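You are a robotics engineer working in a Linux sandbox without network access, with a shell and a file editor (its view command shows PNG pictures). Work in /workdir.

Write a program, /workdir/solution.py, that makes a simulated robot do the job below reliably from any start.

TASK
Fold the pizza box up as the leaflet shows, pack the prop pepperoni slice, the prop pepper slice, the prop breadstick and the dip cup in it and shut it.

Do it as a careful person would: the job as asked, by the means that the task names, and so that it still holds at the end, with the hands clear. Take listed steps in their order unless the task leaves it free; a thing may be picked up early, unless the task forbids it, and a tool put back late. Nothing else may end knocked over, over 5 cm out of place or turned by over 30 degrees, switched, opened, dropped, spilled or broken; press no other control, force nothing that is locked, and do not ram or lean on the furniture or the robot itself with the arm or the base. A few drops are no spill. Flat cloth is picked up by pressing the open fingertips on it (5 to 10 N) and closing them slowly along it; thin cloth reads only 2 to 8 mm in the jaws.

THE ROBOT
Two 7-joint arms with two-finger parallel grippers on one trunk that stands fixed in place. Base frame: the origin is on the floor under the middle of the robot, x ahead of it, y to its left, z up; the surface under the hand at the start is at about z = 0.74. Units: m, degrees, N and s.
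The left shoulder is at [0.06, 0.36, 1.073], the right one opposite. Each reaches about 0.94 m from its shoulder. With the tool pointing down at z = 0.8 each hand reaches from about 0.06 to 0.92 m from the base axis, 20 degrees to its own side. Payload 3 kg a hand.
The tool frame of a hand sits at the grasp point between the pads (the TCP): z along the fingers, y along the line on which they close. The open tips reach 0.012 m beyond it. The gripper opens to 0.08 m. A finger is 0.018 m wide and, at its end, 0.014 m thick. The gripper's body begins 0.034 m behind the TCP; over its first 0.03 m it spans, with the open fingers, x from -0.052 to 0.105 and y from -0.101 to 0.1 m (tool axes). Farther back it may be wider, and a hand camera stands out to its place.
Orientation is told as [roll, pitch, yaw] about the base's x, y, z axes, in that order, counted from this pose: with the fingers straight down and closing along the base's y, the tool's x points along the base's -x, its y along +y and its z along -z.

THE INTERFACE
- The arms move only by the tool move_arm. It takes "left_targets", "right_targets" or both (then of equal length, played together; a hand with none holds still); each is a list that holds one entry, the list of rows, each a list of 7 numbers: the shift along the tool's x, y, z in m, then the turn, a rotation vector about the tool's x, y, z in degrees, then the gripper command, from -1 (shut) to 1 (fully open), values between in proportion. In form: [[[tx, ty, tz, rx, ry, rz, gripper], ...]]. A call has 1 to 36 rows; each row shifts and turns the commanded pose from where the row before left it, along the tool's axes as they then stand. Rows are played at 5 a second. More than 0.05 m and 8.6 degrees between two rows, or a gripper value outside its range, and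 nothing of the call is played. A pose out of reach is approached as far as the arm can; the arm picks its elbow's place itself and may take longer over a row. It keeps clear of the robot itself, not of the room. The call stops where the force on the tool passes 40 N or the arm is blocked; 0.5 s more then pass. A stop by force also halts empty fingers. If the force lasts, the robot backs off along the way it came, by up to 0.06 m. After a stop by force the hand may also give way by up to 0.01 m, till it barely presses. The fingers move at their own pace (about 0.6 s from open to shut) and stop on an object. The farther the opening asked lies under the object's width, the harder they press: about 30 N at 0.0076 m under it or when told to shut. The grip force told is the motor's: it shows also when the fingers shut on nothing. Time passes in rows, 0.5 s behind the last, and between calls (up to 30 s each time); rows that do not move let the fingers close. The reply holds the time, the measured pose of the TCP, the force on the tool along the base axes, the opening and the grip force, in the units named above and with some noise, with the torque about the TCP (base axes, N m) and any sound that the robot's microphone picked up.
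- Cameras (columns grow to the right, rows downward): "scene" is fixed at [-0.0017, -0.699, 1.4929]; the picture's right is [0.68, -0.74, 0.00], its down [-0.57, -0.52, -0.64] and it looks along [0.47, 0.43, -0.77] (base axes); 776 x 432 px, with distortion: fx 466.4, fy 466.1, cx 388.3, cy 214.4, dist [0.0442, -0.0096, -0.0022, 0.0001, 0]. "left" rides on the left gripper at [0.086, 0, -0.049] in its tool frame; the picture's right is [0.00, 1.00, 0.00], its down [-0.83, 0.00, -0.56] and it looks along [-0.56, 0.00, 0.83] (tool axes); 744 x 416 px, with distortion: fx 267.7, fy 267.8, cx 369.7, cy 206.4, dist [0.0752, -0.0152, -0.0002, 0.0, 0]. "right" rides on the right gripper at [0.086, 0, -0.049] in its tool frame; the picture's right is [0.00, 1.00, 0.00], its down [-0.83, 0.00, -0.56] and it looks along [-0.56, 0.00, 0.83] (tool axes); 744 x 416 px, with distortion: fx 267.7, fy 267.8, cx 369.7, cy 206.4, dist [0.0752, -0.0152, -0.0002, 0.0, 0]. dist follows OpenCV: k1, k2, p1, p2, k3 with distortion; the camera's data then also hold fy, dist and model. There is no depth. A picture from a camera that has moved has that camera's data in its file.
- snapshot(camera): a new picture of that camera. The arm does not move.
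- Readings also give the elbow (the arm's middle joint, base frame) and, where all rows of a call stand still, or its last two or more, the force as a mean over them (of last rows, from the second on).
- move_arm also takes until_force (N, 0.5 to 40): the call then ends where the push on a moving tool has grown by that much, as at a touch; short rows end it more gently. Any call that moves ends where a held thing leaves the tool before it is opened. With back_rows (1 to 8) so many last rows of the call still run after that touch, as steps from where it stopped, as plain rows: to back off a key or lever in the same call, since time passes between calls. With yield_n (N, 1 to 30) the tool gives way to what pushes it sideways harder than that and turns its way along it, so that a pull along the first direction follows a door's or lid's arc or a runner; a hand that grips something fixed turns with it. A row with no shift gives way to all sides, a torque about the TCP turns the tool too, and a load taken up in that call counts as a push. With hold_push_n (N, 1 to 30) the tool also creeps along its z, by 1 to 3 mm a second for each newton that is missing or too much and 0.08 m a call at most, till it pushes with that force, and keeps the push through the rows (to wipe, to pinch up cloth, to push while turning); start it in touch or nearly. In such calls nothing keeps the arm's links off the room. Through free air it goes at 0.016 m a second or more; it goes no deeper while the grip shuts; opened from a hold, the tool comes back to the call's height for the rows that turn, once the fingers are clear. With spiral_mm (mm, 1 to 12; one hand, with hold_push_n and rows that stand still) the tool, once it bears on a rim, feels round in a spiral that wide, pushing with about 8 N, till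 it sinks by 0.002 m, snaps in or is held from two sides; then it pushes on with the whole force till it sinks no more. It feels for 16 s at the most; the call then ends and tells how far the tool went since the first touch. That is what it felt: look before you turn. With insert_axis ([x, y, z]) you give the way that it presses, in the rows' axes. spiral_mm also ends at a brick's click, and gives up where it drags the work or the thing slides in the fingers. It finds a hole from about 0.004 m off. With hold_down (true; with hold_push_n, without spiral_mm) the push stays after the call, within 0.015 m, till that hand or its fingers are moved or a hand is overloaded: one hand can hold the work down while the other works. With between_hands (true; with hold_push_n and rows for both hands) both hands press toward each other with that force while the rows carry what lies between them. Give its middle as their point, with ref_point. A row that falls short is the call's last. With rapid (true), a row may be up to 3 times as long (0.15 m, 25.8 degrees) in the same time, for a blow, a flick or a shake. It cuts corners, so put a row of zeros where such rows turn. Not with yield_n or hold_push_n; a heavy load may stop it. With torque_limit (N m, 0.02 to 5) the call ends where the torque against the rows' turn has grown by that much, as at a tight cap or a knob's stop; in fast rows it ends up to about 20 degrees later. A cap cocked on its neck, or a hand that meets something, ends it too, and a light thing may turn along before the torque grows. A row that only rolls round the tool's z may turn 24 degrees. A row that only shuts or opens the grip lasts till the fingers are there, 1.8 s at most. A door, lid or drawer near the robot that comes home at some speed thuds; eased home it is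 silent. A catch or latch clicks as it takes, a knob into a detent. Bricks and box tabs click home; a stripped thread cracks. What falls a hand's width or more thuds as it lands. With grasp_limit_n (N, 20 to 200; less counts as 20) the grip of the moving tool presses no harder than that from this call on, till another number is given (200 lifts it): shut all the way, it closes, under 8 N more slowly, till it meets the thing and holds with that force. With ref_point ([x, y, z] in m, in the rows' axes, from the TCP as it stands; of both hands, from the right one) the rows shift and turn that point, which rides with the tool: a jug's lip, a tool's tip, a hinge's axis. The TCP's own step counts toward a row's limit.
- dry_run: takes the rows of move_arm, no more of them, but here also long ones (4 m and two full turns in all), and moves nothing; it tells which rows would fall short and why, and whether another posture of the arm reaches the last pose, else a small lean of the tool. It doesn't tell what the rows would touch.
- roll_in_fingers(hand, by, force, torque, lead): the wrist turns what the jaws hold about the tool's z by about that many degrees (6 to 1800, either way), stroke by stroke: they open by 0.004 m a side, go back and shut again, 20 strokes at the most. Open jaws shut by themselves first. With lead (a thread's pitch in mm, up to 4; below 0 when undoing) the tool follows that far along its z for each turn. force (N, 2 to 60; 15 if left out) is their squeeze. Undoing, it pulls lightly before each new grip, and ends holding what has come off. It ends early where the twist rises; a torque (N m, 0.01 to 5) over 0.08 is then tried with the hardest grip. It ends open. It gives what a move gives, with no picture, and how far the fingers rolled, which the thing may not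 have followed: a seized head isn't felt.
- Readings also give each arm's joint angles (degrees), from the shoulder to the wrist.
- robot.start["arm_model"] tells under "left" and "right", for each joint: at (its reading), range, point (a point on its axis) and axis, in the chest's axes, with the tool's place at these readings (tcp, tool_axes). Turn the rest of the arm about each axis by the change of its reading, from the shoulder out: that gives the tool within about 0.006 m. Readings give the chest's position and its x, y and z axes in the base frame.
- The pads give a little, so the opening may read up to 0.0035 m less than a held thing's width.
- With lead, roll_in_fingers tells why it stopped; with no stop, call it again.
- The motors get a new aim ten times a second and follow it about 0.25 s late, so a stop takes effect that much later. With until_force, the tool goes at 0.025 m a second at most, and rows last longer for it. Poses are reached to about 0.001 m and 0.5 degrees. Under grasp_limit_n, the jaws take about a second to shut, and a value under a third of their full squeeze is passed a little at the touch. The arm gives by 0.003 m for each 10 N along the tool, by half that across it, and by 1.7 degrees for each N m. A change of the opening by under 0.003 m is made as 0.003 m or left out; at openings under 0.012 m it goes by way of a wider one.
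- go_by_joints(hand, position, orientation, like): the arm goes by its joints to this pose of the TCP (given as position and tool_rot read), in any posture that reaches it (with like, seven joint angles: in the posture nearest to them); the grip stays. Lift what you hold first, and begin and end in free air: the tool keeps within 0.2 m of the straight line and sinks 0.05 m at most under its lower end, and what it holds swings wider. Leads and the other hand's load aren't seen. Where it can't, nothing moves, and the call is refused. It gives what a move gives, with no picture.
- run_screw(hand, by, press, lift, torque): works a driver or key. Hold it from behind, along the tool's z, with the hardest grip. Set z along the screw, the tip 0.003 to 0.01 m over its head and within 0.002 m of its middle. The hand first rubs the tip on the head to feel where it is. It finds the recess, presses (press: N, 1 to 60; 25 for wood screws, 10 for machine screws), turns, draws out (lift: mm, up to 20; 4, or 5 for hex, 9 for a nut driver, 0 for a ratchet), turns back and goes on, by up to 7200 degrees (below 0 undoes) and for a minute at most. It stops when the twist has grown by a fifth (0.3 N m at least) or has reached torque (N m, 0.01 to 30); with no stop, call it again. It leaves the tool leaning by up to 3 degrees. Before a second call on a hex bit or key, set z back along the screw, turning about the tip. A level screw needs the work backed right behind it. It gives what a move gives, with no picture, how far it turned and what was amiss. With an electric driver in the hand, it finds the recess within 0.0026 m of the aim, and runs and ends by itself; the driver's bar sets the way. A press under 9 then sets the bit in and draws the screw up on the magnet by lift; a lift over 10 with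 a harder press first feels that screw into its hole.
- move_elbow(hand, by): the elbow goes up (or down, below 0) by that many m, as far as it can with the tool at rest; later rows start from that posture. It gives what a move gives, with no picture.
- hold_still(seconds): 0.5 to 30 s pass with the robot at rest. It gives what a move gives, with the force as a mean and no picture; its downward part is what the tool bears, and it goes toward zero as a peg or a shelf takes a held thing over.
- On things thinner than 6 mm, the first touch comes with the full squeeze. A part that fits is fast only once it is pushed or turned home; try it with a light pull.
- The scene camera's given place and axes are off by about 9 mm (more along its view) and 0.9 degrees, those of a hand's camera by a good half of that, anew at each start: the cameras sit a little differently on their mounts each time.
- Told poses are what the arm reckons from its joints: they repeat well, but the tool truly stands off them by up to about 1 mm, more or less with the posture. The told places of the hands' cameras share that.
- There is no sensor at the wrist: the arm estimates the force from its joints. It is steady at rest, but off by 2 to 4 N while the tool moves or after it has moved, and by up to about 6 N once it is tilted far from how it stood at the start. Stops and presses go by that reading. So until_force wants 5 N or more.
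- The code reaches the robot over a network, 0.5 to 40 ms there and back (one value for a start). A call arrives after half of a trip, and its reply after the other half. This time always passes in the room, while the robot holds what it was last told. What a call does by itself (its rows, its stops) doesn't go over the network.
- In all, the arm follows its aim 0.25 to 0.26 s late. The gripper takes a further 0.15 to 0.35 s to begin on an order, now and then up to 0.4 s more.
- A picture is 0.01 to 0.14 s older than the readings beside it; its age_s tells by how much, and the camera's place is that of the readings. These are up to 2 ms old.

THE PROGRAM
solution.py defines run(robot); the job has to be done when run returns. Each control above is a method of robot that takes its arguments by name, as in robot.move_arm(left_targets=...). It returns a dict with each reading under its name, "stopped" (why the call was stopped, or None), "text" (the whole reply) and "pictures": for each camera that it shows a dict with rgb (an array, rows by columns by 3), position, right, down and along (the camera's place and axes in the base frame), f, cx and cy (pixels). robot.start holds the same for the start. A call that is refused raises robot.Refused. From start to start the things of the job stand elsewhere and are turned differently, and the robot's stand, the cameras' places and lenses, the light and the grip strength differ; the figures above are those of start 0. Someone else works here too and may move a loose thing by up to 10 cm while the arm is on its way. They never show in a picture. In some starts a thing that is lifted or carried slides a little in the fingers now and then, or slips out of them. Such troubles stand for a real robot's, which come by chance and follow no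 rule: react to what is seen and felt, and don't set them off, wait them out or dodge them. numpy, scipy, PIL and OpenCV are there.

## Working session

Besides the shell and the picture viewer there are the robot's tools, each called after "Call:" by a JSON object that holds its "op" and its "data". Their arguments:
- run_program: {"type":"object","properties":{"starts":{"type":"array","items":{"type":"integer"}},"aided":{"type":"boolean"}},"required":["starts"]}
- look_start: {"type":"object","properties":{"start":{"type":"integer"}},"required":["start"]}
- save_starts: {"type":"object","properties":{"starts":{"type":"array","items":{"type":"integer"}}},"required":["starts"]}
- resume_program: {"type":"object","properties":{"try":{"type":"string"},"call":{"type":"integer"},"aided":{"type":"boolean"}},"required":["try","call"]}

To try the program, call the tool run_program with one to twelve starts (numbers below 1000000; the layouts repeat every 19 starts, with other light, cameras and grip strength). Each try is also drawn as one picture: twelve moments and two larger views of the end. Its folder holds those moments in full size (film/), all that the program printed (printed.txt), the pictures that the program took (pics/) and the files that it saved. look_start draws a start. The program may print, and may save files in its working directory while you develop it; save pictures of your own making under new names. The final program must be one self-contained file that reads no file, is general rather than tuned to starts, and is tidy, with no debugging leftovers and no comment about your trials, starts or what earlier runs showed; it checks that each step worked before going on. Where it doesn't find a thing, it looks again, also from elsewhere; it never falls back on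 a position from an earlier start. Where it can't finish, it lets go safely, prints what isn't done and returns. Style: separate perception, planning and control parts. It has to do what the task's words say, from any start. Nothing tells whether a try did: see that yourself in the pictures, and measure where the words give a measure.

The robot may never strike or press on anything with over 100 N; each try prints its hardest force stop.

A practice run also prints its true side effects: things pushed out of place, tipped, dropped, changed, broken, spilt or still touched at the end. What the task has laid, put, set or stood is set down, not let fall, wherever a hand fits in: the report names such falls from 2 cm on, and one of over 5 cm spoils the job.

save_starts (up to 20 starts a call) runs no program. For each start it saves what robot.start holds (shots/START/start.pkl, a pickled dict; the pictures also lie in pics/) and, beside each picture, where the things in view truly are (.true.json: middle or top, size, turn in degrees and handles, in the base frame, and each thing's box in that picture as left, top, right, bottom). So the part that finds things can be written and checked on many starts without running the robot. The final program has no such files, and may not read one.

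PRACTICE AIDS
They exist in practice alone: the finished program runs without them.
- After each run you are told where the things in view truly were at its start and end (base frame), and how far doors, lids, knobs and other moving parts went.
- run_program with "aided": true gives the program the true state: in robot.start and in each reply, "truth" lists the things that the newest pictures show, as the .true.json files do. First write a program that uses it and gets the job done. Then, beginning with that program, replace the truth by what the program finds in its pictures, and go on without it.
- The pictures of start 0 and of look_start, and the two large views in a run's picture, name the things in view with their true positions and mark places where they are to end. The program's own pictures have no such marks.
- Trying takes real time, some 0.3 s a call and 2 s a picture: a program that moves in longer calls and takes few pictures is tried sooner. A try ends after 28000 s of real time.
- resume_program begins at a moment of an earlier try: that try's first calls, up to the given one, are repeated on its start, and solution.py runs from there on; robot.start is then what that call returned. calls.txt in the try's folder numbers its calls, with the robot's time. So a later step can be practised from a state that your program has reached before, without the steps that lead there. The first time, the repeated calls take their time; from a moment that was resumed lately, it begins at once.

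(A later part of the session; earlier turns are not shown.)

```bash
cd /workdir && cat src/a_model.py src/c_planning.py
```

```text
"""Fold a flat pizza box as its leaflet shows, pack four props in it and shut it.

Lengths are in mm, angles in degrees and forces in N. The table frame is the robot's base
frame lifted to the table top. The box frame sits under the middle of the box's bottom:
v points from the lid to the front wall, u away from the robot once the box is at its
working place, z up.

Parts: geometry and models, perception, planning, control, the job.
"""
from collections import namedtuple

import cv2
import numpy as np
from scipy.optimize import least_squares
from scipy.spatial.transform import Rotation


class Setback(Exception):
    """A step did not go as planned; it may be tried again after a new look."""


class Unfinished(Exception):
    """The job cannot be taken any further."""


# ======================================================================================
# Geometry and models
# ======================================================================================

X, Y, Z = np.eye(3)
TABLE_ORIGIN = np.array([0.0, 0.0, 740.0])
HANDS = ('left', 'right')


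def sind(angle):
    return np.sin(np.radians(angle))


def cosd(angle):
    return np.cos(np.radians(angle))


def wrap(angle, period=360):
    return (angle + period / 2) % period - period / 2


def unit(vector):
    vector = np.asarray(vector, float)
    return vector / np.linalg.norm(vector, axis=-1, keepdims=True)


def turn(axis, angle):
    """Matrix of a turn about an axis."""
    return cv2.Rodrigues(unit(axis) * np.radians(angle))[0]


def heading(angle):
    return np.array([cosd(angle), sind(angle), 0.0])


def raised(points, z):
    """Points of the plane, put at the height z."""
    points = np.asarray(points, float)
    return np.concatenate([points, np.full(points.shape[:-1] + (1,), z)], -1)


CARD = 2.8              # thickness; the creases turn about its middle
SIDE_U = 91.5           # crease of a side wall
END_V = 96.5            # creases of the front wall and the back wall
EAR_V = 93.2            # crease of an ear
WALL = 51.2             # height of a wall
ROLL = 6.7              # strip on top of the doubled front wall
WING_U, WING = 86.9, 42.4
FLAP_V, FLAP = -331.0, 43.0

Panel = namedtuple('Panel', 'parent crease outward outline')


def make_panels():
    """The panels of the blank, parents first, with their convex outlines as they lie flat."""
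    def mirrored(half):
        return half + [(-u, v) for u, v in half[::-1]]

    panels = {}

    def add(name, parent, crease, outward, outline):
        outline = np.array(outline, float)
        if cv2.contourArea(np.float32(outline), oriented=True) < 0:
            outline = outline[::-1]
        panels[name] = Panel(parent, raised(crease, CARD / 2), outward, outline)

    add('bottom', None, (0, 0), None, mirrored([(SIDE_U, -END_V), (SIDE_U, END_V)]))
    add('front wall', 'bottom', (0, END_V), Y, mirrored([(92.5, END_V), (92.5, 147.7)]))
    add('wall top', 'front wall', (0, 147.7), Y, mirrored([(89, 147.7), (89, 154.4)]))
    add('inner wall', 'wall top', (0, 154.4), Y, mirrored([(88.7, 154.4), (86.3, 202)]))
    add('back wall', 'bottom', (0, -END_V), -Y, mirrored([(92.5, -147.5), (92.5, -END_V)]))
    add('lid', 'back wall', (0, -147.5), -Y, mirrored([(WING_U, FLAP_V), (WING_U, -147.5)]))
    add('flap', 'lid', (0, FLAP_V), -Y, mirrored([(71, FLAP_V - FLAP), (82, FLAP_V)]))
    for side, s in (('near', -1), ('far', 1)):
        edge = SIDE_U + WALL
        add(f'{side} wall', 'bottom', (s * SIDE_U, 0), s * X,
            [(s * u, v) for u, v in ((SIDE_U, -EAR_V), (edge, -EAR_V), (edge, EAR_V), (SIDE_U, EAR_V))])
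        for end, e in (('back', -1), ('front', 1)):
            add(f'{side} {end} ear', f'{side} wall', (0, e * EAR_V), e * Y,
                [(s * u, e * v) for u, v in ((95, EAR_V), (140.5, EAR_V), (140.5, 132), (130.5, 152.3), (95, 152.3))])
        add(f'{side} wing', 'lid', (s * WING_U, 0), s * X,
            [(s * u, v) for u, v in ((WING_U, -325), (WING_U + WING, -308), (WING_U + WING, -203),
                                     (122, -184.5), (112, -170.5), (100, -160), (WING_U, -154))])
    return panels


PANELS = make_panels()
CREASES = [name for name in PANELS if PANELS[name].parent]


def hangs_on(name, ancestor):
    return name is not None and (name == ancestor or hangs_on(PANELS[name].parent, ancestor))


class Box:
    """Where the box lies, and how far each crease is folded (0 is flat)."""

    def __init__(self, x, y, yaw, angles=None):
        self.pose = np.array([x, y, yaw], float)
        self.origin = np.array([x, y, 0.0])
        self.axes = turn(Z, yaw)
        self.angles = dict(angles or dict.fromkeys(CREASES, 0.0))

    def moved_to(self, pose):
        return Box(*pose, self.angles)

    def folded(self, angles):
        return Box(*self.pose, {**self.angles, **angles})

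    def to_table(self, points):
        return np.asarray(points, float) @ self.axes.T + self.origin

    def from_table(self, points):
        return (np.asarray(points, float) - self.origin) @ self.axes

    def frames(self):
        """For each panel, the turn and shift that take its flat shape to where it is now."""
        frames = {'bottom': (self.axes, self.origin)}
        for name in CREASES:
            panel = PANELS[name]
            axes, origin = frames[panel.parent]
            fold = turn(np.cross(panel.outward, Z), self.angles[name])
            frames[name] = (axes @ fold, origin + axes @ (panel.crease - fold @ panel.crease))
        return frames

    def corners(self):
        """The corners of each panel in the table frame."""
        return [raised(PANELS[name].outline, CARD / 2) @ axes.T + origin
                for name, (axes, origin) in self.frames().items()]


def rounded_slab(width, length, layers):
    """Hull points of a solid made of rounded rectangles: (height, inset, corner radius) each."""
    points = []
    for z, inset, radius in layers:
        for angle in np.arange(7.5, 360, 15):
            way = heading(angle)
            half = np.array([width / 2, length / 2, 0]) - (inset + radius) * (X + Y)
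            points.append(np.sign(way) * half + radius * way + z * Z)
    return np.array(points)


# grip: how far over the prop's underside the fingertips take it; slot: its place in the box
Kind = namedtuple('Kind', 'width length hull grip slot')
SLICE_HULL = rounded_slab(54, 73.5, [(0, 0, 6), (15, 0, 6)])
KINDS = {
    'pepperoni slice': Kind(54, 74, SLICE_HULL, 7.5, (-34, -41)),
    'pepper slice': Kind(54, 74, SLICE_HULL, 7.5, (-34, 39)),
    'breadstick': Kind(26, 90, rounded_slab(26, 90, [(2, 5, 8), (10, 0, 13), (19, 5, 8)]), 7, (40, -32)),
    'dip cup': Kind(46, 46, rounded_slab(46, 46, [(0, 5, 18), (26, 0, 23)]), 12, (40, 48)),
}

# pose: x, y and the heading of the prop's short side; misfit: how far its outline is off
Prop = namedtuple('Prop', 'kind pose misfit')


def prop_hull(prop, z=0.0):
    return KINDS[prop.kind].hull @ turn(Z, prop.pose[2]).T + [*prop.pose[:2], z]


# A hand's pose. opening None leaves the fingers as they are.
Pose = namedtuple('Pose', 'position axes opening')
DOWN = np.diag([-1.0, 1.0, -1.0])
TIP = 12.0              # the fingertips beyond the TCP
FINGER = 14.5           # thickness of a fingertip
OPEN = 80.0
SHOULDERS = {'left': np.array([60, 360, 333.0]), 'right': np.array([60, -360, 333.0])}
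YAW_MIDDLE, YAW_PLAY = {'left': -68, 'right': 68}, 150
HAND_BODY = np.array([(x, y, z) for z in (-34, -95) for x, y in
                      [(x, y) for x in (-32, 32) for y in (-102, -50, 50, 102)]
                      + [(x, y) for x in (-52, 105) for y in (-30, 30)]], float)


def finger_shapes(pose, margin=0.0):
    """The corners of both fingers of a hand."""
    profile = ((-margin, TIP + margin), (FINGER + margin, TIP + margin), (-margin, -34), (26 + margin, -34))
    return [np.array([(x, side * (pose.opening / 2 + y), z) for x in (-9 - margin, 9 + margin) for y, z in profile])
            @ pose.axes.T + pose.position for side in (-1, 1)]


def hand_axes(yaw, lean=0.0, toward=Y):
    """Axes of a hand that points down with this yaw, its wrist leaning toward a level direction."""
    return turn(np.cross(Z, toward), lean) @ turn(Z, yaw) @ DOWN


def hand_yaw(hand, axes):
    """The yaw of a hand, counted within the range of its wrist."""
    m = axes @ DOWN
    yaw = np.degrees(np.arctan2(m[1, 0] - m[0, 1], m[0, 0] + m[1, 1]))
    return YAW_MIDDLE[hand] + wrap(yaw - YAW_MIDDLE[hand])


# ======================================================================================
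# Planning
# ======================================================================================

HOVER = 130.0           # fingertips at this height pass over the box and the props
OUTWARD = {'left': 1, 'right': -1}      # the way along v in which each hand leaves the other alone


def on_box(box, point, axes, opening=None, spot=(0, 0, TIP)):
    """The pose that brings a spot of the hand to a point of the box frame."""
    axes = box.axes @ axes
    return Pose(box.to_table(point) - axes @ spot, axes, opening)


def shifted(pose, by):
    return pose._replace(position=pose.position + by)


def hovering(pose, height=HOVER):
    return shifted(pose, Z * max(0.0, height - (pose.position + TIP * pose.axes[:, 2])[2]))


def can_take(hand, pose, table):
    """Is the pose within the arm's reach, with the hand clear of the leaflet?"""
    wrist = pose.position - 210 * pose.axes[:, 2] - SHOULDERS[hand]
    return (230 < np.linalg.norm(wrist[:2]) < 82 + np.sqrt(719 ** 2 - wrist[2] ** 2)
            and abs(hand_yaw(hand, pose.axes) - YAW_MIDDLE[hand]) < YAW_PLAY
            and table.fixed_room(np.vstack([HAND_BODY @ pose.axes.T + pose.position, *finger_shapes(pose)])).min() > 7)


def standoff(pose, table):
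    """The pose drawn toward the robot until the hand can turn freely."""
    while table.fixed_room(pose.position * [1, 1, 0]) < 130 and pose.position[0] > 450:
        pose = shifted(pose, -10 * X)
    return pose


# --- Places to look from and to work at -------------------------------------------------

def survey_poses(wide):
    """Pairs of poses whose pictures cover the table."""
    spread = 130 * wide
    return [{hand: Pose(np.array([x, y + OUTWARD[hand] * spread, 330]), hand_axes(-OUTWARD[hand] * yaw), OPEN)
             for hand, y in (('left', left), ('right', right))}
            for x, left, right, yaw in ((380, 200, -330, 0), (540, 260, -400, 80), (520, 200, -330, 165))]


def viewing_poses(box):
    """Poses from which the two cameras show the whole box."""
    lid_is_up = box.angles['back wall'] > 15
    return {'left': on_box(box, (-80, 140, 228), hand_axes(0), OPEN),
            'right': on_box(box, (-80, -380, 280) if lid_is_up else (-80, -260, 228), hand_axes(0), OPEN)}


def calibration_poses(box):
    """Close views of the blank from several sides, which tell a camera's error from the box's place."""
    return [{'left': on_box(box, (u, 70, z), hand_axes(-yaw), OPEN),
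             'right': on_box(box, (u, -230, z), hand_axes(yaw), OPEN)}
            for u, z, yaw in ((-50, 130, 0), (0, 170, 90), (40, 140, 170))]


def working_places(table):
    """The box's pose for folding the tray, and the one for the lid, where the left arm reaches its far side."""
    strip = table.grid.points[np.abs(table.grid.points[:, 0, 1] + 120) < 230].reshape(-1, 2)
    near = np.median([row[table.edge_room(row) > 0, 0].min(initial=900)
                      for row in strip.reshape(-1, table.grid.shape[1], 2)])
    far = strip[table.grid.look_up(table.fixed, strip) > 0, 0].min(initial=2000)
    x = min(max(500, near + 165), far - 280)
    return np.array([x, -110, 0]), np.array([x, max(-20, 60 + 1.25 * (x - 500)), 0])


def working_room(box, places, grid):
    """Mask of the part of the table that the box and the hands will sweep."""
    def area(pose, u, back, front):
        return Box(*pose).to_table([(-u, back, 0), (u, back, 0), (u, front, 0), (-u, front, 0)])

    tray, lid = places
    shapes = [area(lid, 120, -420, 130), area(lid, 190, -420, -150)]
    if box.angles['inner wall'] < 45:
        shapes += [area(tray, 165, -420, 175), area(tray, 105, 0, 240)]
    goal = box.moved_to(tray if box.angles['inner wall'] < 45 else lid)
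    for share in np.linspace(0, 1, 6):
        swept = np.vstack(box.moved_to(box.pose + share * (goal.pose - box.pose)).corners())
        shapes.append(swept)
    return grid.paint(shapes)


# --- Pushing the flat blank by its edges ------------------------------------------------

BLANK_MIDDLE = np.array([0.0, -88.0, 0.0])
BLANK_GYRATION = 165.0
PUSH_SPOTS = (
    [(np.array([s * u, v, 0.0]), -s * X) for s in (-1, 1)
     for u, v in [(SIDE_U + WALL, v) for v in (-72, -35, 15, 70)] + [(WING_U + WING, v) for v in (-225, -285)]]
    + [(np.array([u, FLAP_V - FLAP, 0.0]), Y) for u in (-45, 0, 45)] + [(np.array([0.0, 202.0, 0.0]), -Y)])


def pushed(box, spot, length):
    """The box after a push square to its edge that takes its middle so far."""
    point, inward = spot
    angle = np.degrees(length * np.cross(point - BLANK_MIDDLE, inward)[2] / BLANK_GYRATION ** 2)
    middle = box.to_table(BLANK_MIDDLE + length * np.sinc(angle / 360) * turn(Z, angle / 2) @ inward)
    yaw = box.pose[2] + angle
    return box.moved_to([*(middle - turn(Z, yaw) @ BLANK_MIDDLE)[:2], yaw])


def push_path(box, spot, length, yaw, lean):
    """Poses of closed fingers whose narrow side skims the table behind the edge. The first is short of it."""
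    point, inward = spot
    axes = hand_axes(yaw, lean, inward)
    corner = (5 * np.sign(axes[:, 0] @ inward), 0, TIP - 4)
    return [on_box(pushed(box, spot, done), point - gap * inward + 4 * Z, axes, 0, corner)
            for done, gap in [(0, 16)] + [(done, 3.6) for done in np.linspace(0, length, 2 + int(length / 25))]]


def plan_push(box, goal, table, props):
    """The one push that takes the blank nearest to the goal: the hand, its path and the box after it."""
    def distance(b):
        gap = b.to_table(BLANK_MIDDLE) - Box(*goal).to_table(BLANK_MIDDLE)
        return np.hypot(np.linalg.norm(gap), 1.3 * BLANK_GYRATION * np.radians(wrap(b.pose[2] - goal[2])))

    def room(points):
        gaps = [np.linalg.norm(points[:, None, :2] - prop_hull(p)[::3, :2], axis=2).min() for p in props]
        return min([table.fixed_room(points).min()] + gaps)

    rim = EDGES.points[::4]
    needed = min(15, room(box.to_table(rim)) - 4)
    options = [(distance(pushed(box, spot, length)), spot, length)
               for spot in PUSH_SPOTS for length in range(8, 200, 8)]
    for left_over, spot, length in sorted(options, key=lambda option: option[0]):
        if left_over > distance(box) - 3:
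            break
        stages = [pushed(box, spot, done) for done in np.linspace(0, length, 6)[1:]]
        if any(room(b.to_table(rim)) < needed or table.edge_room(b.to_table(BLANK_MIDDLE)) < 90 for b in stages):
            continue
        square = np.degrees(np.arctan2(spot[1][1], spot[1][0]))
        hands = HANDS if box.to_table(spot[0])[1] > 0 else HANDS[::-1]
        for lean, hand in [(lean, hand) for lean in (0, 12, 24) for hand in hands]:
            for yaw in sorted((square, square + 180), key=lambda a: abs(wrap(a + box.pose[2] + 20 * OUTWARD[hand]))):
                path = push_path(box, spot, length, yaw, lean)
                if (all(can_take(hand, pose, table) for pose in path + [hovering(path[0])])
                        and room(np.vstack(finger_shapes(path[0]))) > 10 and table.edge_room(path[0].position) > 15):
                    return hand, path, stages[-1]
    return None


# --- Taking and setting down the props --------------------------------------------------

Grasp = namedtuple('Grasp', 'hand pose width upright')


def is_clear(pose, box, props):
    """Can the open hand come straight down to this pose without meeting the box or these props?"""
    grid = Grid(pose.position, 130, 2.0)
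    corners = box.corners()
    fingers = grid.paint([f[f[:, 2] < 35] for f in finger_shapes(pose, 2) if f[:, 2].min() < 35])
    if (fingers & grid.paint([prop_hull(p) for p in props])).any():
        return False
    if (grid.paint(finger_shapes(pose)) & grid.paint([c for c in corners if c[:, 2].max() > 8])).any():
        return False
    body = (HAND_BODY @ pose.axes.T + pose.position)[np.abs(HAND_BODY[:, 0]) < 60]
    return not (grid.paint([body]) & grid.paint([c for c in corners if c[:, 2].max() > body[:, 2].min() - 2])).any()


def plan_grasp(prop, box, others, table, z=0.0):
    """The plainest grasp of a prop: upright and across its short side where reach and room allow."""
    kind = KINDS[prop.kind]
    sides = [(yaw, kind.width, 0) for yaw in range(90, 450, 30 if prop.kind == 'dip cup' else 180)]
    if 'slice' in prop.kind:
        sides += [(yaw, kind.length, 30) for yaw in (0, 180)]
    tilts = (0, -10, 10) if prop.kind == 'breadstick' else (0,)
    options = [(penalty + abs(lean) + 2 * abs(tilt) + (24 - gap) / 4 + lift + 60 * (hand == 'right')
                + abs(wrap(prop.pose[2] + yaw - 0.7 * YAW_MIDDLE[hand])) / 60,
                hand, prop.pose[2] + yaw, width, lean, tilt, gap, lift)
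               for hand in HANDS for yaw, width, penalty in sides for lean in (0, -10, 10, -20, 20, -28, 28)
               for tilt in tilts for gap in (24, 10) for lift in (0, 3)]
    for _, hand, yaw, width, lean, tilt, gap, lift in sorted(options):
        axes = hand_axes(yaw) @ turn(Y, lean) @ turn(X, tilt)
        opening = min(OPEN, width + gap)
        tips = raised(prop.pose[:2], z + kind.grip + lift + (opening / 2 + FINGER) * abs(sind(tilt)) / 2)
        pose = Pose(tips - TIP * axes[:, 2], axes, opening)
        if can_take(hand, pose, table) and can_take(hand, hovering(pose), table) and is_clear(pose, box, others):
            return Grasp(hand, pose, width, hand == 'left' and lean == tilt == 0 and width == kind.width)
    return None


def carried_to(grasp, prop, pose, rise=0.0):
    """The hand's pose that puts the grasped prop at a new pose, so much higher than it stood."""
    spin = turn(Z, pose[2] - prop.pose[2])
    offset = grasp.pose.position - raised(prop.pose[:2], 0)
    return Pose(raised(pose[:2], rise) + spin @ offset, spin @ grasp.pose.axes, None)


def plan_parking(grasp, prop, others, room, table):
    """A pose for a prop outside the working room, where the left hand can take it upright."""
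    grid = table.grid
    reach = np.linalg.norm(grid.points - SHOULDERS['left'][:2], axis=2)
    own_reach = np.linalg.norm(grid.points - SHOULDERS[grasp.hand][:2], axis=2)
    radius = KINDS[prop.kind].length / 2 + 8
    slack = np.min([grid.distance(room) - radius, table.from_edge - radius, table.from_fixed - 115,
                    770 - reach, 790 - own_reach, reach - 270]
                   + [np.linalg.norm(grid.points - p.pose[:2], axis=2) - radius - KINDS[p.kind].length / 2 - 20
                      for p in others], 0)
    merit = np.minimum(slack, 15) - 0.02 * np.linalg.norm(grid.points - prop.pose[:2], axis=2)
    best = np.unravel_index(merit.argmax(), merit.shape)
    if slack[best] < -12:
        return None
    for spin in sorted(range(-180, 180, 15), key=lambda a: abs(wrap(prop.pose[2] + a, 180)) + abs(a) / 4):
        pose = np.array([*grid.points[best], prop.pose[2] + spin])
        if can_take(grasp.hand, carried_to(grasp, prop, pose)._replace(opening=OPEN), table):
            return pose
    return None


def slot_pose(grasp, prop, box):
    """The prop's pose in its slot, turned so that the hand closes along u with its camera at the front wall."""
    spin = box.pose[2] - 90 - hand_yaw('left', grasp.pose.axes)
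    return np.array([*box.to_table(raised(KINDS[prop.kind].slot, 0))[:2], prop.pose[2] + spin])


# --- Folding ----------------------------------------------------------------------------

# One hand pins the card down at a point while the other works.
Pin = namedtuple('Pin', 'hand point yaw lean opening')
# A panel that is lifted off the table by its edge: where along the crease, and how far it is
# bent, since a crease keeps only about 0.6 of that. bite is the fingers' preload on the edge.
Fold = namedtuple('Fold', 'hand place yaw height peak bite lean pin')
FOLDS = {
    'near wall': Fold('right', -25, 90, WALL, 151, 5.5, 8, Pin('left', (60, 14), -180, 24, 16)),
    'far wall': Fold('left', 20, -90, WALL, 151, 7.0, 8, Pin('right', (-58, -15), 0, 0, OPEN)),
    'flap': Fold('right', 0, 0, FLAP, 135, 5.5, 8, Pin('left', (0, -170), -90, 0, 70)),
    'near wing': Fold('right', -284, 90, WING, 166, 5.5, 8, Pin('left', (55, -245), -180, 24, 16)),
    'far wing': Fold('left', -214, -90, WING, 166, 7.0, 1, Pin('right', (-54, -255), 0, 0, OPEN)),
}
EAR_HANDS = {'front': ('left', Pin('right', (0, -152), 0, 0, 70)), 'back': ('right', Pin('left', (0, 152), 0, 0, 70))}
EAR_PEAK = 150


def pin_pose(box, pin):
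    """The pose in which the pinning fingers just touch the card."""
    z = CARD + sind(pin.lean) * (FINGER + pin.opening / 2)
    return on_box(box, (*pin.point, z), hand_axes(pin.yaw, pin.lean), pin.opening)


class Crease:
    """Finger poses in the plane across a flat panel's crease: s runs from the crease toward the edge."""

    def __init__(self, box, name):
        self.box, self.fold, self.outward = box, FOLDS[name], PANELS[name].outward
        self.origin = PANELS[name].crease * [1, 1, 0] + self.fold.place * (X + Y - np.abs(self.outward))

    def finger(self, s, z, lean, opening, y):
        axes = hand_axes(self.fold.yaw, lean, self.outward)
        spot = (0, y * np.sign(axes[:, 1] @ self.outward), TIP)
        return on_box(self.box, self.origin + s * self.outward + z * Z, axes, opening, spot)

    def pad(self, s, z):
        """The outer finger of the open hand, by the lower edge of its pad."""
        return self.finger(s, z, 2.3, OPEN, OPEN / 2)

    def back(self, s, z, lean):
        """The closed hand, by the lower edge of the inner finger's back."""
        return self.finger(s, z, lean, 0, -FINGER)

    def pad_offset(self, measured, s, z):
        """How far a measured pose is from pad(s, z), outward and upward."""
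        gap = (measured.position - self.pad(s, z).position) @ self.box.axes
        return gap @ self.outward, gap[2]

    def move_by(self, s, z):
        self.origin = self.origin + s * self.outward + z * Z

    def prying(self, bite, top, lap):
        """The pad bears on the edge and takes it up along its arc by friction, then lets go of it."""
        edge = self.fold.height
        if lap:
            path = [self.pad(edge + 5, 15), self.pad(edge + 5, 6), self.pad(edge + 4, 1)]
            path += [self.pad(edge - x, 0.6) for x in np.arange(-1, bite + 0.1, 0.9)]
        else:
            path = [self.pad(edge - x, -0.2) for x in np.linspace(3, bite, 5)[1:]]
        for angle in [2, 5, *np.linspace(10, top, int((top - 10) / 7) + 1)]:
            z = (edge - bite) * sind(angle) - lap * min(1, angle / 20)
            path.append(self.pad((edge - bite) * cosd(angle), max(0.6, z)))
        z = (edge + 4) * sind(top)
        return path, [self.pad((edge + 4) * cosd(top), z), self.pad(edge + 8, z)]

    def bending(self, peak):
        """The back of the closed fingers sweeps the lifted panel over to the peak, then comes back."""
        def face(angle, radius):
            return (radius * cosd(angle) + CARD / 2 * sind(angle),
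                    radius * sind(angle) + CARD / 2 * (1 - cosd(angle)))

        edge, lean, lap = self.fold.height, self.fold.lean, 11
        radius = edge - 13
        path = [self.back(edge + s, z, lean) for s, z in ((12, 45), (12, 45), (10, 22), (8, 13), (6, 9), (2, 8))]
        for angle in np.linspace(20, 76, 8):
            s, z = face(angle, edge)
            path.append(self.back(s - lap * np.tan(np.radians(lean)), z - lap, lean))
        angles = np.linspace(90, peak, 6)
        path += [self.back(*face(a, radius), tilt) for a, tilt in zip(angles, np.linspace(lean, 12, 6))]
        away = [self.back(*face(a, radius), 12) for a in angles[-2::-2]]
        return path, away + [self.back(s * edge, z, lean) for s, z in ((0.4, radius), (0.5, radius + 10), (0.5, HOVER))]


def ear_pose(box, name, angle, gap=0.0, rise=0.0):
    """Closed fingers against the outside of an ear that is folded by the angle."""
    side, end = PANELS[PANELS[name].parent].outward, PANELS[name].outward
    along, normal = end * cosd(angle) - side * sind(angle), side * cosd(angle) + end * sind(angle)
    corner = 9 * np.clip(4 * cosd(angle), -1, 1) * side + FINGER * min(1, 4 * sind(angle)) * end
    point = (SIDE_U + 1.5) * side + EAR_V * end + 46 * along + (CARD / 2 + gap) * normal + corner + (11 + rise) * Z
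    return on_box(box, point, hand_axes(0, np.interp(angle, [0, 60, 90, 120], [12, 14, 14, 6]), normal), 0)


def wall_grip(box, name):
    """The pose in which a hand holds a standing wall by its faces."""
    if name == 'near wall':
        return on_box(box, (-SIDE_U, -58, 22), hand_axes(90))
    return on_box(box, (0, 93, 25), hand_axes(0))


def pitched(box, pose, v, angle):
    """A pose that rides with the box as this is tipped about the line across it at v."""
    spin, pivot = turn(box.axes[:, 0], angle), box.to_table((0, v, 0))
    return Pose(pivot + spin @ (pose.position - pivot), spin @ pose.axes, None)


def front_back(box, v, z, lean, opening=0.0):
    """The left hand, closing along v, by the back of the finger that faces the tray."""
    return on_box(box, (0, v, z), hand_axes(0, lean), opening, (0, -opening / 2 - FINGER, TIP))


def front_pad(box, v, z, lean, opening):
    """The left hand, closing along v, by the pad of the finger that stays outside the front wall."""
    return on_box(box, (0, v, z), hand_axes(0, lean), opening, (0, opening / 2, TIP))


def inner_wall_point(angle, curl, reach):
    """(v, z) on the outside of the inner wall, with the front wall at the angle and its top curled."""
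    way = [heading(a)[:2] for a in (angle, angle + curl / 2, angle + curl, angle + curl - 90)]
    return (END_V, CARD / 2) + WALL * way[0] + ROLL * way[1] + reach * way[2] + CARD / 2 * way[3]


def front_raising(box):
    """The fingers, under the end of the inner wall, stand the front wall up and open behind it."""
    path = [front_back(box, *(inner_wall_point(a, 16, 47) - 15 * heading(65)[:2]), 25) for a in (20, 30, 40, 50)]
    path += [front_back(box, *inner_wall_point(a, 12, 32), lean) for a, lean in ((60, 28), (70, 33), (80, 39), (87, 45))]
    return path, [front_back(box, *inner_wall_point(87, 12, 32), 45, w) for w in (15, 30, 45, 45, 45)]


def front_rolling(box):
    """One finger backs the front wall while the other takes the inner wall over and down; then they pinch."""
    over = [(120, 46, 45, 45), (110, 45, 45, 45), (99.5, 45, 45, 45), (99, 44, 30, 42), (99, 42, 15, 38),
            (99, 40, 0, 35), (99, 30, 0, 30)]
    pinch = [(99, 22, 0, 30), (99, 14, 0, 27), (99, 13, 0, 23), (99, 15, 0, 23), (98.5, 15, 0, 19), (98.5, 15, 0, 15)]
    return [front_pad(box, *p) for p in over], [front_pad(box, *p) for p in pinch]


def lid_point(total, reach):
    """(v, z) on the outside of the lid when the back wall and the lid are folded by the total together."""
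    back = min(90, 0.72 * total)
    way = [heading(180 - a)[:2] for a in (back, total, total - 90)]
    return (-END_V, CARD / 2) + WALL * way[0] + reach * way[1] + CARD / 2 * way[2]


def behind_lid(box, v, z, lean, depth=9):
    """The right hand, by the narrow side of its fingers, behind the lid."""
    return on_box(box, (0, v, z), hand_axes(90, lean, -Y), 60, (-depth, 0, TIP - 1.5))


def lid_pose(box, total, reach, lean, depth=9):
    return behind_lid(box, *lid_point(total, reach), lean, depth)


def before_front(box, v, z):
    """The left hand, by the narrow side of its fingers, in front of the box."""
    return on_box(box, (0, v, z), hand_axes(-90, 45), 60, (-8, 0, TIP - 1.5))
```

```bash
cd /workdir && cat src/d_control.py
```

```text
# ======================================================================================
# Control
# ======================================================================================

class Arms:
    """Moves the hands along paths of poses, and keeps their readings."""

    def __init__(self, robot):
        self.robot, self.reading = robot, robot.start
        self.command = {hand: self.measured(hand) for hand in HANDS}
        self.mounts = np.zeros((len(HANDS), 6))
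        self.clicks = 0

    def measured(self, hand):
        axes = Rotation.from_euler('xyz', self.reading[f'{hand}_tool_rot'], degrees=True).as_matrix() @ DOWN
        return Pose(np.array(self.reading[f'{hand}_position']) * 1000 - TABLE_ORIGIN, axes,
                    self.reading[f'{hand}_gripper_width'] * 1000)

    def support(self, hand):
        """The upward force on a hand."""
        return self.reading[f'{hand}_force'][2]

    def sync(self, hand):
        """Count the next moves from where the hand is measured to be. For free air only."""
        self.command[hand] = self.measured(hand)._replace(opening=self.command[hand].opening)

    def view(self, hand):
        picture = self.robot.snapshot(camera=hand)['pictures'][hand]
        return View(hand, picture, self.mounts[HANDS.index(hand)], finger_shapes(self.measured(hand), 6))

    def rows(self, hand, path, step, swing):
        """The rows that take a hand along a path, and the pose in which they leave it."""
        at, rows, path = self.command[hand], [], list(path)
        while path:
            goal = path.pop(0)
            if goal.opening is None:
                goal = goal._replace(opening=at.opening)
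            yaws = hand_yaw(hand, at.axes), hand_yaw(hand, goal.axes)
            if abs(yaws[0] - yaws[1]) > 120:
                path.insert(0, goal)
                goal = Pose((at.position + goal.position) / 2, hand_axes(np.mean(yaws)), goal.opening)
            shift = goal.position - at.position
            spin = Rotation.from_matrix(at.axes.T @ goal.axes).as_rotvec(degrees=True)
            count = max(1, int(np.ceil(max(np.linalg.norm(shift) / step, np.linalg.norm(spin) / swing) - 1e-6)))
            for done in range(count):
                axes = at.axes @ Rotation.from_rotvec(spin * done / count, degrees=True).as_matrix()
                rows.append([*(shift @ axes / count / 1000), *(spin / count), np.clip(goal.opening / 40 - 1, -1, 1)])
            at = goal
        return rows, at

    def move_both(self, paths, step=45.0, swing=8.0, **options):
        """Play a path for each hand named; raises Setback where a hand is stopped or falls short."""
        plans = {hand: self.rows(hand, path, step, swing) for hand, path in paths.items()}
        length = max(len(rows) for rows, _ in plans.values())
        for rows, _ in plans.values():
            rows += [[0.0] * 6 + rows[-1][6:]] * (length - len(rows))
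        for first in range(0, length, 36):
            targets = {f'{hand}_targets': [np.array(rows[first:first + 36]).tolist()]
                       for hand, (rows, _) in plans.items()}
            try:
                self.take(self.robot.move_arm(**targets, **options))
            except self.robot.Refused as refusal:
                self.halt({})
                raise Setback(f'a move was refused: {refusal}') from refusal
            if self.reading['stopped'] or 'out of reach' in self.reading['text']:
                self.halt({hand: (rows[first][6] + 1) * 40 for hand, (rows, _) in plans.items()})
                raise Setback(self.reading['stopped'] or 'a pose was out of reach')
        self.command.update({hand: end for hand, (_, end) in plans.items()})

    def halt(self, openings):
        for hand in HANDS:
            self.command[hand] = self.measured(hand)._replace(opening=openings.get(hand, self.command[hand].opening))

    def take(self, reading):
        self.reading = reading
        self.clicks += sum(line.count('click') for line in reading['text'].splitlines() if 'heard' in line)

    def move(self, hand, path, step=45.0, swing=8.0, **options):
        self.move_both({hand: path}, step, swing, **options)

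    def grip(self, hand, opening, rows=4, **options):
        """Set the fingers with the hand at rest; returns the opening they reach."""
        self.move(hand, [self.command[hand]._replace(opening=opening)] * rows, **options)
        return self.measured(hand).opening

    def wait(self, seconds):
        self.take(self.robot.hold_still(seconds=seconds))

    def lift(self, hand, height=HOVER):
        """Take the load off a hand and raise it straight up."""
        self.move(hand, [shifted(self.measured(hand), 4 * Z)._replace(opening=None),
                         hovering(self.command[hand], height)])


CREASE_SET = 10         # seconds for which a fold is held, so that the crease takes it
FIRM, GENTLE = 200, 20  # limits of the grip


class Hands:
    """The things the hands can do. Each starts and ends with the hands above the work."""

    def __init__(self, arms):
        self.arms = arms
        self.holding = {}       # by hand: the opening that lets go of the wall it grips
        self.laden = {}         # by hand: the pose at which it can set down the prop it carries

    # --- Getting about

    def go(self, poses, box):
        """Bring both hands to poses of their own: first apart, then over."""
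        arms, apart = self.arms, {}
        for hand, goal in poses.items():
            at = hovering(arms.command[hand])
            further = OUTWARD[hand] * (goal.position - at.position) @ box.axes[:, 1]
            apart[hand] = [at, shifted(at, OUTWARD[hand] * max(0, further) * box.axes[:, 1])]
        arms.move_both({hand: path[:1] for hand, path in apart.items()})
        arms.move_both({hand: path[1:] for hand, path in apart.items()})
        arms.move_both({hand: [goal, goal] for hand, goal in poses.items()})

    def line_up(self, box, poses):
        """Turn each hand to its pose well out on its own side of it, at hovering height."""
        beside = {}
        for hand, pose in poses.items():
            v = OUTWARD[hand] * box.from_table(pose.position)[1]
            out = max(120, (140 if hand == 'left' else 260) - v)
            beside[hand] = [shifted(hovering(pose, 150), OUTWARD[hand] * out * box.axes[:, 1])]
        self.arms.move_both(beside)

    def make_way(self, hand, path):
        """Take the other hand out to its own side if this one's path comes near it."""
        other = HANDS[1 - HANDS.index(hand)]
        y = self.arms.command[other].position[1]
        if min(OUTWARD[other] * (y - pose.position[1]) for pose in path) < 350:
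            self.arms.move(other, [Pose(np.array([400, OUTWARD[other] * 540, 300]), hand_axes(0), None)])

    def hover(self, hand, pose, box):
        """Go above a pose and make sure that the box has not moved meanwhile."""
        self.arms.move(hand, [hovering(pose)] * 2)
        seen, share = fit_box([self.arms.view(hand)], box, reaches=(6, 4, 2))
        if share < 0.35 or np.linalg.norm((seen.pose - box.pose) * [1, 1, 3]) > 6:
            raise Setback('the box is not where it was seen')

    def back_off(self):
        """After a setback: set down or let go what is held, and draw the hands out."""
        arms = self.arms
        for hand in HANDS:
            for action in (self.put_back, self.let_go, self.draw_out):
                try:
                    action(hand)
                except Setback:
                    arms.wait(1)

    def put_back(self, hand):
        if hand in self.laden:
            pose, opening = self.laden.pop(hand)
            self.arms.move(hand, [hovering(self.arms.command[hand], 75), hovering(pose, 75)], 25)
            self.set_down(hand, pose, opening)

    def let_go(self, hand):
        if hand in self.holding:
            self.arms.grip(hand, self.holding.pop(hand), grasp_limit_n=FIRM)

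    def draw_out(self, hand):
        at = self.arms.measured(hand)._replace(opening=None)
        out = shifted(at, -50 * at.axes[:, 2])
        self.arms.move(hand, [out, hovering(out)], 20)

    # --- Moving the box

    def push(self, hand, path, table, box):
        """Push the flat blank along, with the fingertips just clear of the table."""
        arms, start = self.arms, path[0]
        self.make_way(hand, path)
        arms.move(hand, [standoff(hovering(start), table)])
        self.hover(hand, start, box)
        arms.move(hand, [shifted(start, 20 * Z), shifted(start, 8 * Z)])
        arms.sync(hand)
        arms.move(hand, [shifted(start, z * Z) for z in (4, 1, -2)])
        level = arms.measured(hand).position[2] - start.position[2]
        if level > 2.3:
            raise Setback('the fingers came down on something')
        arms.move(hand, [shifted(start, (level + 2) * Z)])
        arms.sync(hand)
        arms.move(hand, [shifted(pose, (level + 0.6) * Z) for pose in path], 8, 3)
        back = shifted(path[-1], 5 * unit(path[-2].position - path[-1].position) + 3 * Z)
        arms.move(hand, [back, hovering(back), standoff(hovering(back), table)])

    def take_wall(self, box, name):
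        """Grip a standing wall; returns the hand and its pose."""
        hand, pose = 'right' if name == 'near wall' else 'left', wall_grip(box, name)
        over = shifted(pose, -4.5 * box.axes[:, 0] * (name == 'near wall'))._replace(opening=32)
        self.hover(hand, over, box)
        self.holding[hand] = 32
        self.arms.move(hand, [over] + [pose._replace(opening=0)] * 5, grasp_limit_n=FIRM)
        return hand, pose

    def drag(self, box, name, goal):
        """Slide the box to a new pose by one of its walls."""
        hand, _ = self.take_wall(box, name)
        poses = [wall_grip(box.moved_to(box.pose + share * (goal - box.pose)), name) for share in (0.5, 1)]
        self.arms.move(hand, poses, 20, 3)
        self.let_go(hand)
        self.arms.lift(hand)

    # --- Folding

    def pin(self, box, pin, against=np.zeros(3), force=27.0):
        """Press the card on the table, braced against a push that will come along against."""
        arms, hand, pose = self.arms, pin.hand, pin_pose(box, pin)
        self.hover(hand, pose, box)
        arms.move(hand, [shifted(pose, 10 * Z)])
        arms.sync(hand)
        down = 0.3 * unit((SHOULDERS[hand] - pose.position) * [1, 1, 0]) - Z
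        arms.move(hand, [shifted(pose, 3 * Z), pose] + [shifted(pose, 10 * down)] * 2, 4)
        pressed = shifted(pose, (10 + np.clip((force - arms.support(hand)) / 2, -3, 7)) * down)
        arms.move(hand, [pressed, shifted(pressed, -2.5 * box.axes @ against)], 1.3)
        if arms.support(hand) < force / 2:
            raise Setback('the card is not pinned')

    def pry(self, hand, crease, bite):
        """Feel for the table and the panel's edge, and lift the edge in two goes."""
        arms, edge = self.arms, crease.fold.height
        arms.move(hand, [crease.pad(edge + 8, z) for z in (HOVER, 20, 8)])
        arms.sync(hand)
        arms.move(hand, [crease.pad(edge + 6, z) for z in (3, 1, -1.2)])
        level = crease.pad_offset(arms.measured(hand), edge, 0)[1]
        if level > 2.3:
            raise Setback('the finger came down on the card')
        crease.move_by(0, level)
        arms.move(hand, [crease.pad(edge + s, -0.2) for s in (6, 4, 2, 1, 0, -1, -2, -3)])
        crease.move_by(crease.pad_offset(arms.measured(hand), edge, 0)[0] + 0.2, 0)
        for preload, top, lap, seconds in ((bite, 32, 0, 4), (bite - 2, 50, 5, 2)):
            up, away = crease.prying(preload, top, lap)
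            arms.move(hand, up)
            arms.wait(seconds)
            arms.move(hand, away)
        crease.move_by(0, -level)

    def fold(self, box, name, more_bite, more_bend):
        """Lift a panel off the table if it lies flat, and bend it far enough to stay up."""
        arms, fold, crease = self.arms, FOLDS[name], Crease(box, name)
        hand, start = fold.hand, crease.pad(fold.height + 8, HOVER)
        self.line_up(box, {hand: start, fold.pin.hand: pin_pose(box, fold.pin)})
        self.pin(box, fold.pin, -crease.outward)
        if box.angles[name] < 14:
            self.pry(hand, crease, fold.bite + more_bite)
        else:
            arms.move(hand, [crease.back(fold.height + 12, HOVER, fold.lean)])
        over, away = crease.bending(fold.peak + more_bend)
        arms.move(hand, over)
        arms.wait(CREASE_SET)
        arms.move(hand, away)
        arms.lift(fold.pin.hand)

    def fold_ears(self, box, end, names, more_bend):
        """Sweep the ears of one end in, far enough to stay across the tray."""
        arms, (hand, pin), peak = self.arms, EAR_HANDS[end], EAR_PEAK + more_bend
        self.line_up(box, {hand: ear_pose(box, names[0], 0, 18), pin.hand: pin_pose(box, pin)})
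        self.pin(box, pin, force=25)
        for name in names:
            arms.move(hand, [ear_pose(box, name, 0, 18, rise) for rise in (HOVER - 15, 15, 0)])
            arms.sync(hand)
            for angles in np.split(np.linspace(0, peak, 21), 3):
                arms.move(hand, [ear_pose(box, name, angle) for angle in angles])
            arms.wait(CREASE_SET)
            arms.move(hand, [ear_pose(box, name, angle) for angle in np.linspace(peak, 80, 8)[1:]]
                      + [ear_pose(box, name, 80, 6, rise) for rise in (0, 0, HOVER - 15)])
        arms.lift(pin.hand)

    def roll_front(self, box):
        """Stand the front wall up, roll the inner wall over the ears and push its tabs home."""
        arms = self.arms
        self.line_up(box, {'left': front_back(box, 115, HOVER, 0), 'right': wall_grip(box, 'near wall')})
        _, grip = self.take_wall(box, 'near wall')
        arms.move('right', [pitched(box, grip, -END_V, angle) for angle in (3, 6, 9, 11, 13)])
        arms.move('left', [front_back(box, v, z, 25) for v, z in ((235, 110), (222, 34), (187, 34))])
        arms.move('right', [pitched(box, grip, -END_V, angle) for angle in (11, 9, 7, 5, 3, 1.5, 0)])
        up, opening = front_raising(box)
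        arms.move('left', up, 10)
        arms.move('left', opening)
        over, pinch = front_rolling(box)
        for pose in over:
            arms.move('left', [pose], 6, 5)
        self.holding['left'] = 32
        for pose in pinch:
            arms.move('left', [pose] * 3, 6, 5)
        arms.move('left', [on_box(box, (0, 92, 15), hand_axes(0), 0)] * 4)
        arms.wait(2)
        arms.move('left', [on_box(box, (0, 93, 18), hand_axes(0))] * 4)
        self.let_go('left')
        arms.lift('left', 60)
        self.click_front(box)
        self.let_go('right')
        arms.lift('right')

    def click_front(self, box):
        """Pinch the doubled wall lightly and slide down it, which draws the tabs into their slots."""
        def pinch(z, opening=None):
            return on_box(box, (0, 93.2, z), hand_axes(0), opening)

        arms = self.arms
        arms.move('left', [pinch(60, 28), pinch(20)])
        arms.sync('left')
        self.holding['left'] = 28
        arms.move('left', [pinch(19, 0)] * 7, grasp_limit_n=GENTLE)
        for z in (16, 13, 10, 7):
            arms.move('left', [pinch(z)] * 2, 1)
        arms.move('left', [pinch(16)])
        self.let_go('left')
        arms.move('left', [pinch(80)] + [on_box(box, (0, 90, z), hand_axes(0), 0) for z in (80, 80, 80, 60)])
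        arms.sync('left')
        arms.move('left', [on_box(box, (0, 90, 46), hand_axes(0))] * 2, 1.5)
        arms.lift('left')

    def raise_lid(self, box):
        """Tip the box forward to get a hand under the lid, stand the lid up and ease it back."""
        arms = self.arms
        arms.move('right', [behind_lid(box, -400, 150, 55)])
        _, grip = self.take_wall(box, 'front wall')
        arms.move('left', [pitched(box, grip, 98, -angle) for angle in (3, 6, 9, 12, 15, 17)])
        arms.move('right', [behind_lid(box, v, z, 55) for v, z in ((-380, 130), (-350, 62), (-300, 62))])
        arms.move('left', [pitched(box, grip, 98, -angle) for angle in (12, 9, 6, 3, 1, 0)])
        arms.move('right', [lid_pose(box, *p) for p in (
            (25, 160, 55), (35, 160, 55), (45, 160, 50), (55, 160, 42), (65, 160, 35), (75, 155, 28),
            (90, 155, 20), (100, 150, 15), (110, 150, 10), (118, 150, 5))], 15)
        arms.wait(CREASE_SET)
        arms.move('right', [lid_pose(box, total, 150, lean) for total, lean in (
            (100, 15), (90, 20), (70, 30), (50, 45), (40, 50))], 20)
        arms.move('right', [behind_lid(box, -340, 150, 50), behind_lid(box, -380, 230, 20)])
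        self.let_go('left')
        arms.lift('left')

    def shut_lid(self, box):
        """One hand brings the lid over; the other blocks the box, then steers the flap in."""
        def pusher(total, reach=45):
            return lid_pose(box, total, reach, np.clip(175 - total, 5, 50), 7)

        arms = self.arms
        self.hover('left', before_front(box, 120, 90), box)
        arms.move('left', [before_front(box, v, z) for v, z in ((120, 90), (108, 48), (99.5, 46))])
        arms.move('right', [behind_lid(box, -380, 230, 20), behind_lid(box, -340, 150, 50), pusher(40, 150)])
        arms.move('right', [pusher(*p) for p in ((50, 150), (70, 140), (90, 120), (100, 100), (110, 80),
                                                 (120, 60), (130, 45))], 15)
        arms.move('right', [pusher(total) for total in (140, 146, 152, 158, 161)], 3)
        arms.move('left', [before_front(box, v, z) for v, z in ((112, 52), (112, 90), (78, 90))], 8)
        for total, v, z in ((164, 79, 80), (167, 80, 71), (170, 82, 69), (173, 85, 69)):
            arms.move_both({'right': [pusher(total)], 'left': [before_front(box, v, z)]}, 5)
        arms.move('left', [before_front(box, 115, 75), before_front(box, 170, 75)])
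        for total in (178, 184, 188):
            arms.move('right', [pusher(total)], 2)
        arms.wait(CREASE_SET)
        arms.move('right', [pusher(178), pusher(170), behind_lid(box, -100, 200, 0)], 15)

    # --- Moving the props

    def pick_up(self, grasp, height):
        """Take a prop from right above it and lift it so far."""
        arms, hand, pose = self.arms, grasp.hand, grasp.pose
        arms.move(hand, [hovering(pose), shifted(pose, 30 * Z)])
        arms.sync(hand)
        arms.move(hand, [pose], 6, until_force=9)
        self.holding[hand] = pose.opening
        if abs(arms.grip(hand, 0, 8, grasp_limit_n=GENTLE) - grasp.width + 2) > 6:
            raise Setback('the fingers did not close on the prop')
        del self.holding[hand]
        self.laden[hand] = (pose._replace(opening=None), pose.opening)
        self.carry(grasp, [shifted(pose, height * Z)._replace(opening=None)])

    def carry(self, grasp, path):
        try:
            self.arms.move(grasp.hand, path, 20, 6)
        finally:
            lost = self.arms.measured(grasp.hand).opening < grasp.width - 10
            if lost:
                del self.laden[grasp.hand]
        if lost:
            raise Setback('the prop slipped out')

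    def set_down(self, hand, pose, opening):
        """Lower the held prop until it stands, and let go."""
        arms = self.arms
        arms.sync(hand)
        try:
            arms.move(hand, [shifted(pose, 6 * Z), shifted(pose, -0.7 * Z)], 5, until_force=7)
        except Setback:
            if arms.measured(hand).position[2] > pose.position[2] + 10:
                raise
        self.laden.pop(hand, None)
        arms.grip(hand, opening, 5)
        arms.move(hand, [hovering(arms.command[hand], 70), hovering(arms.command[hand])], 25)
```

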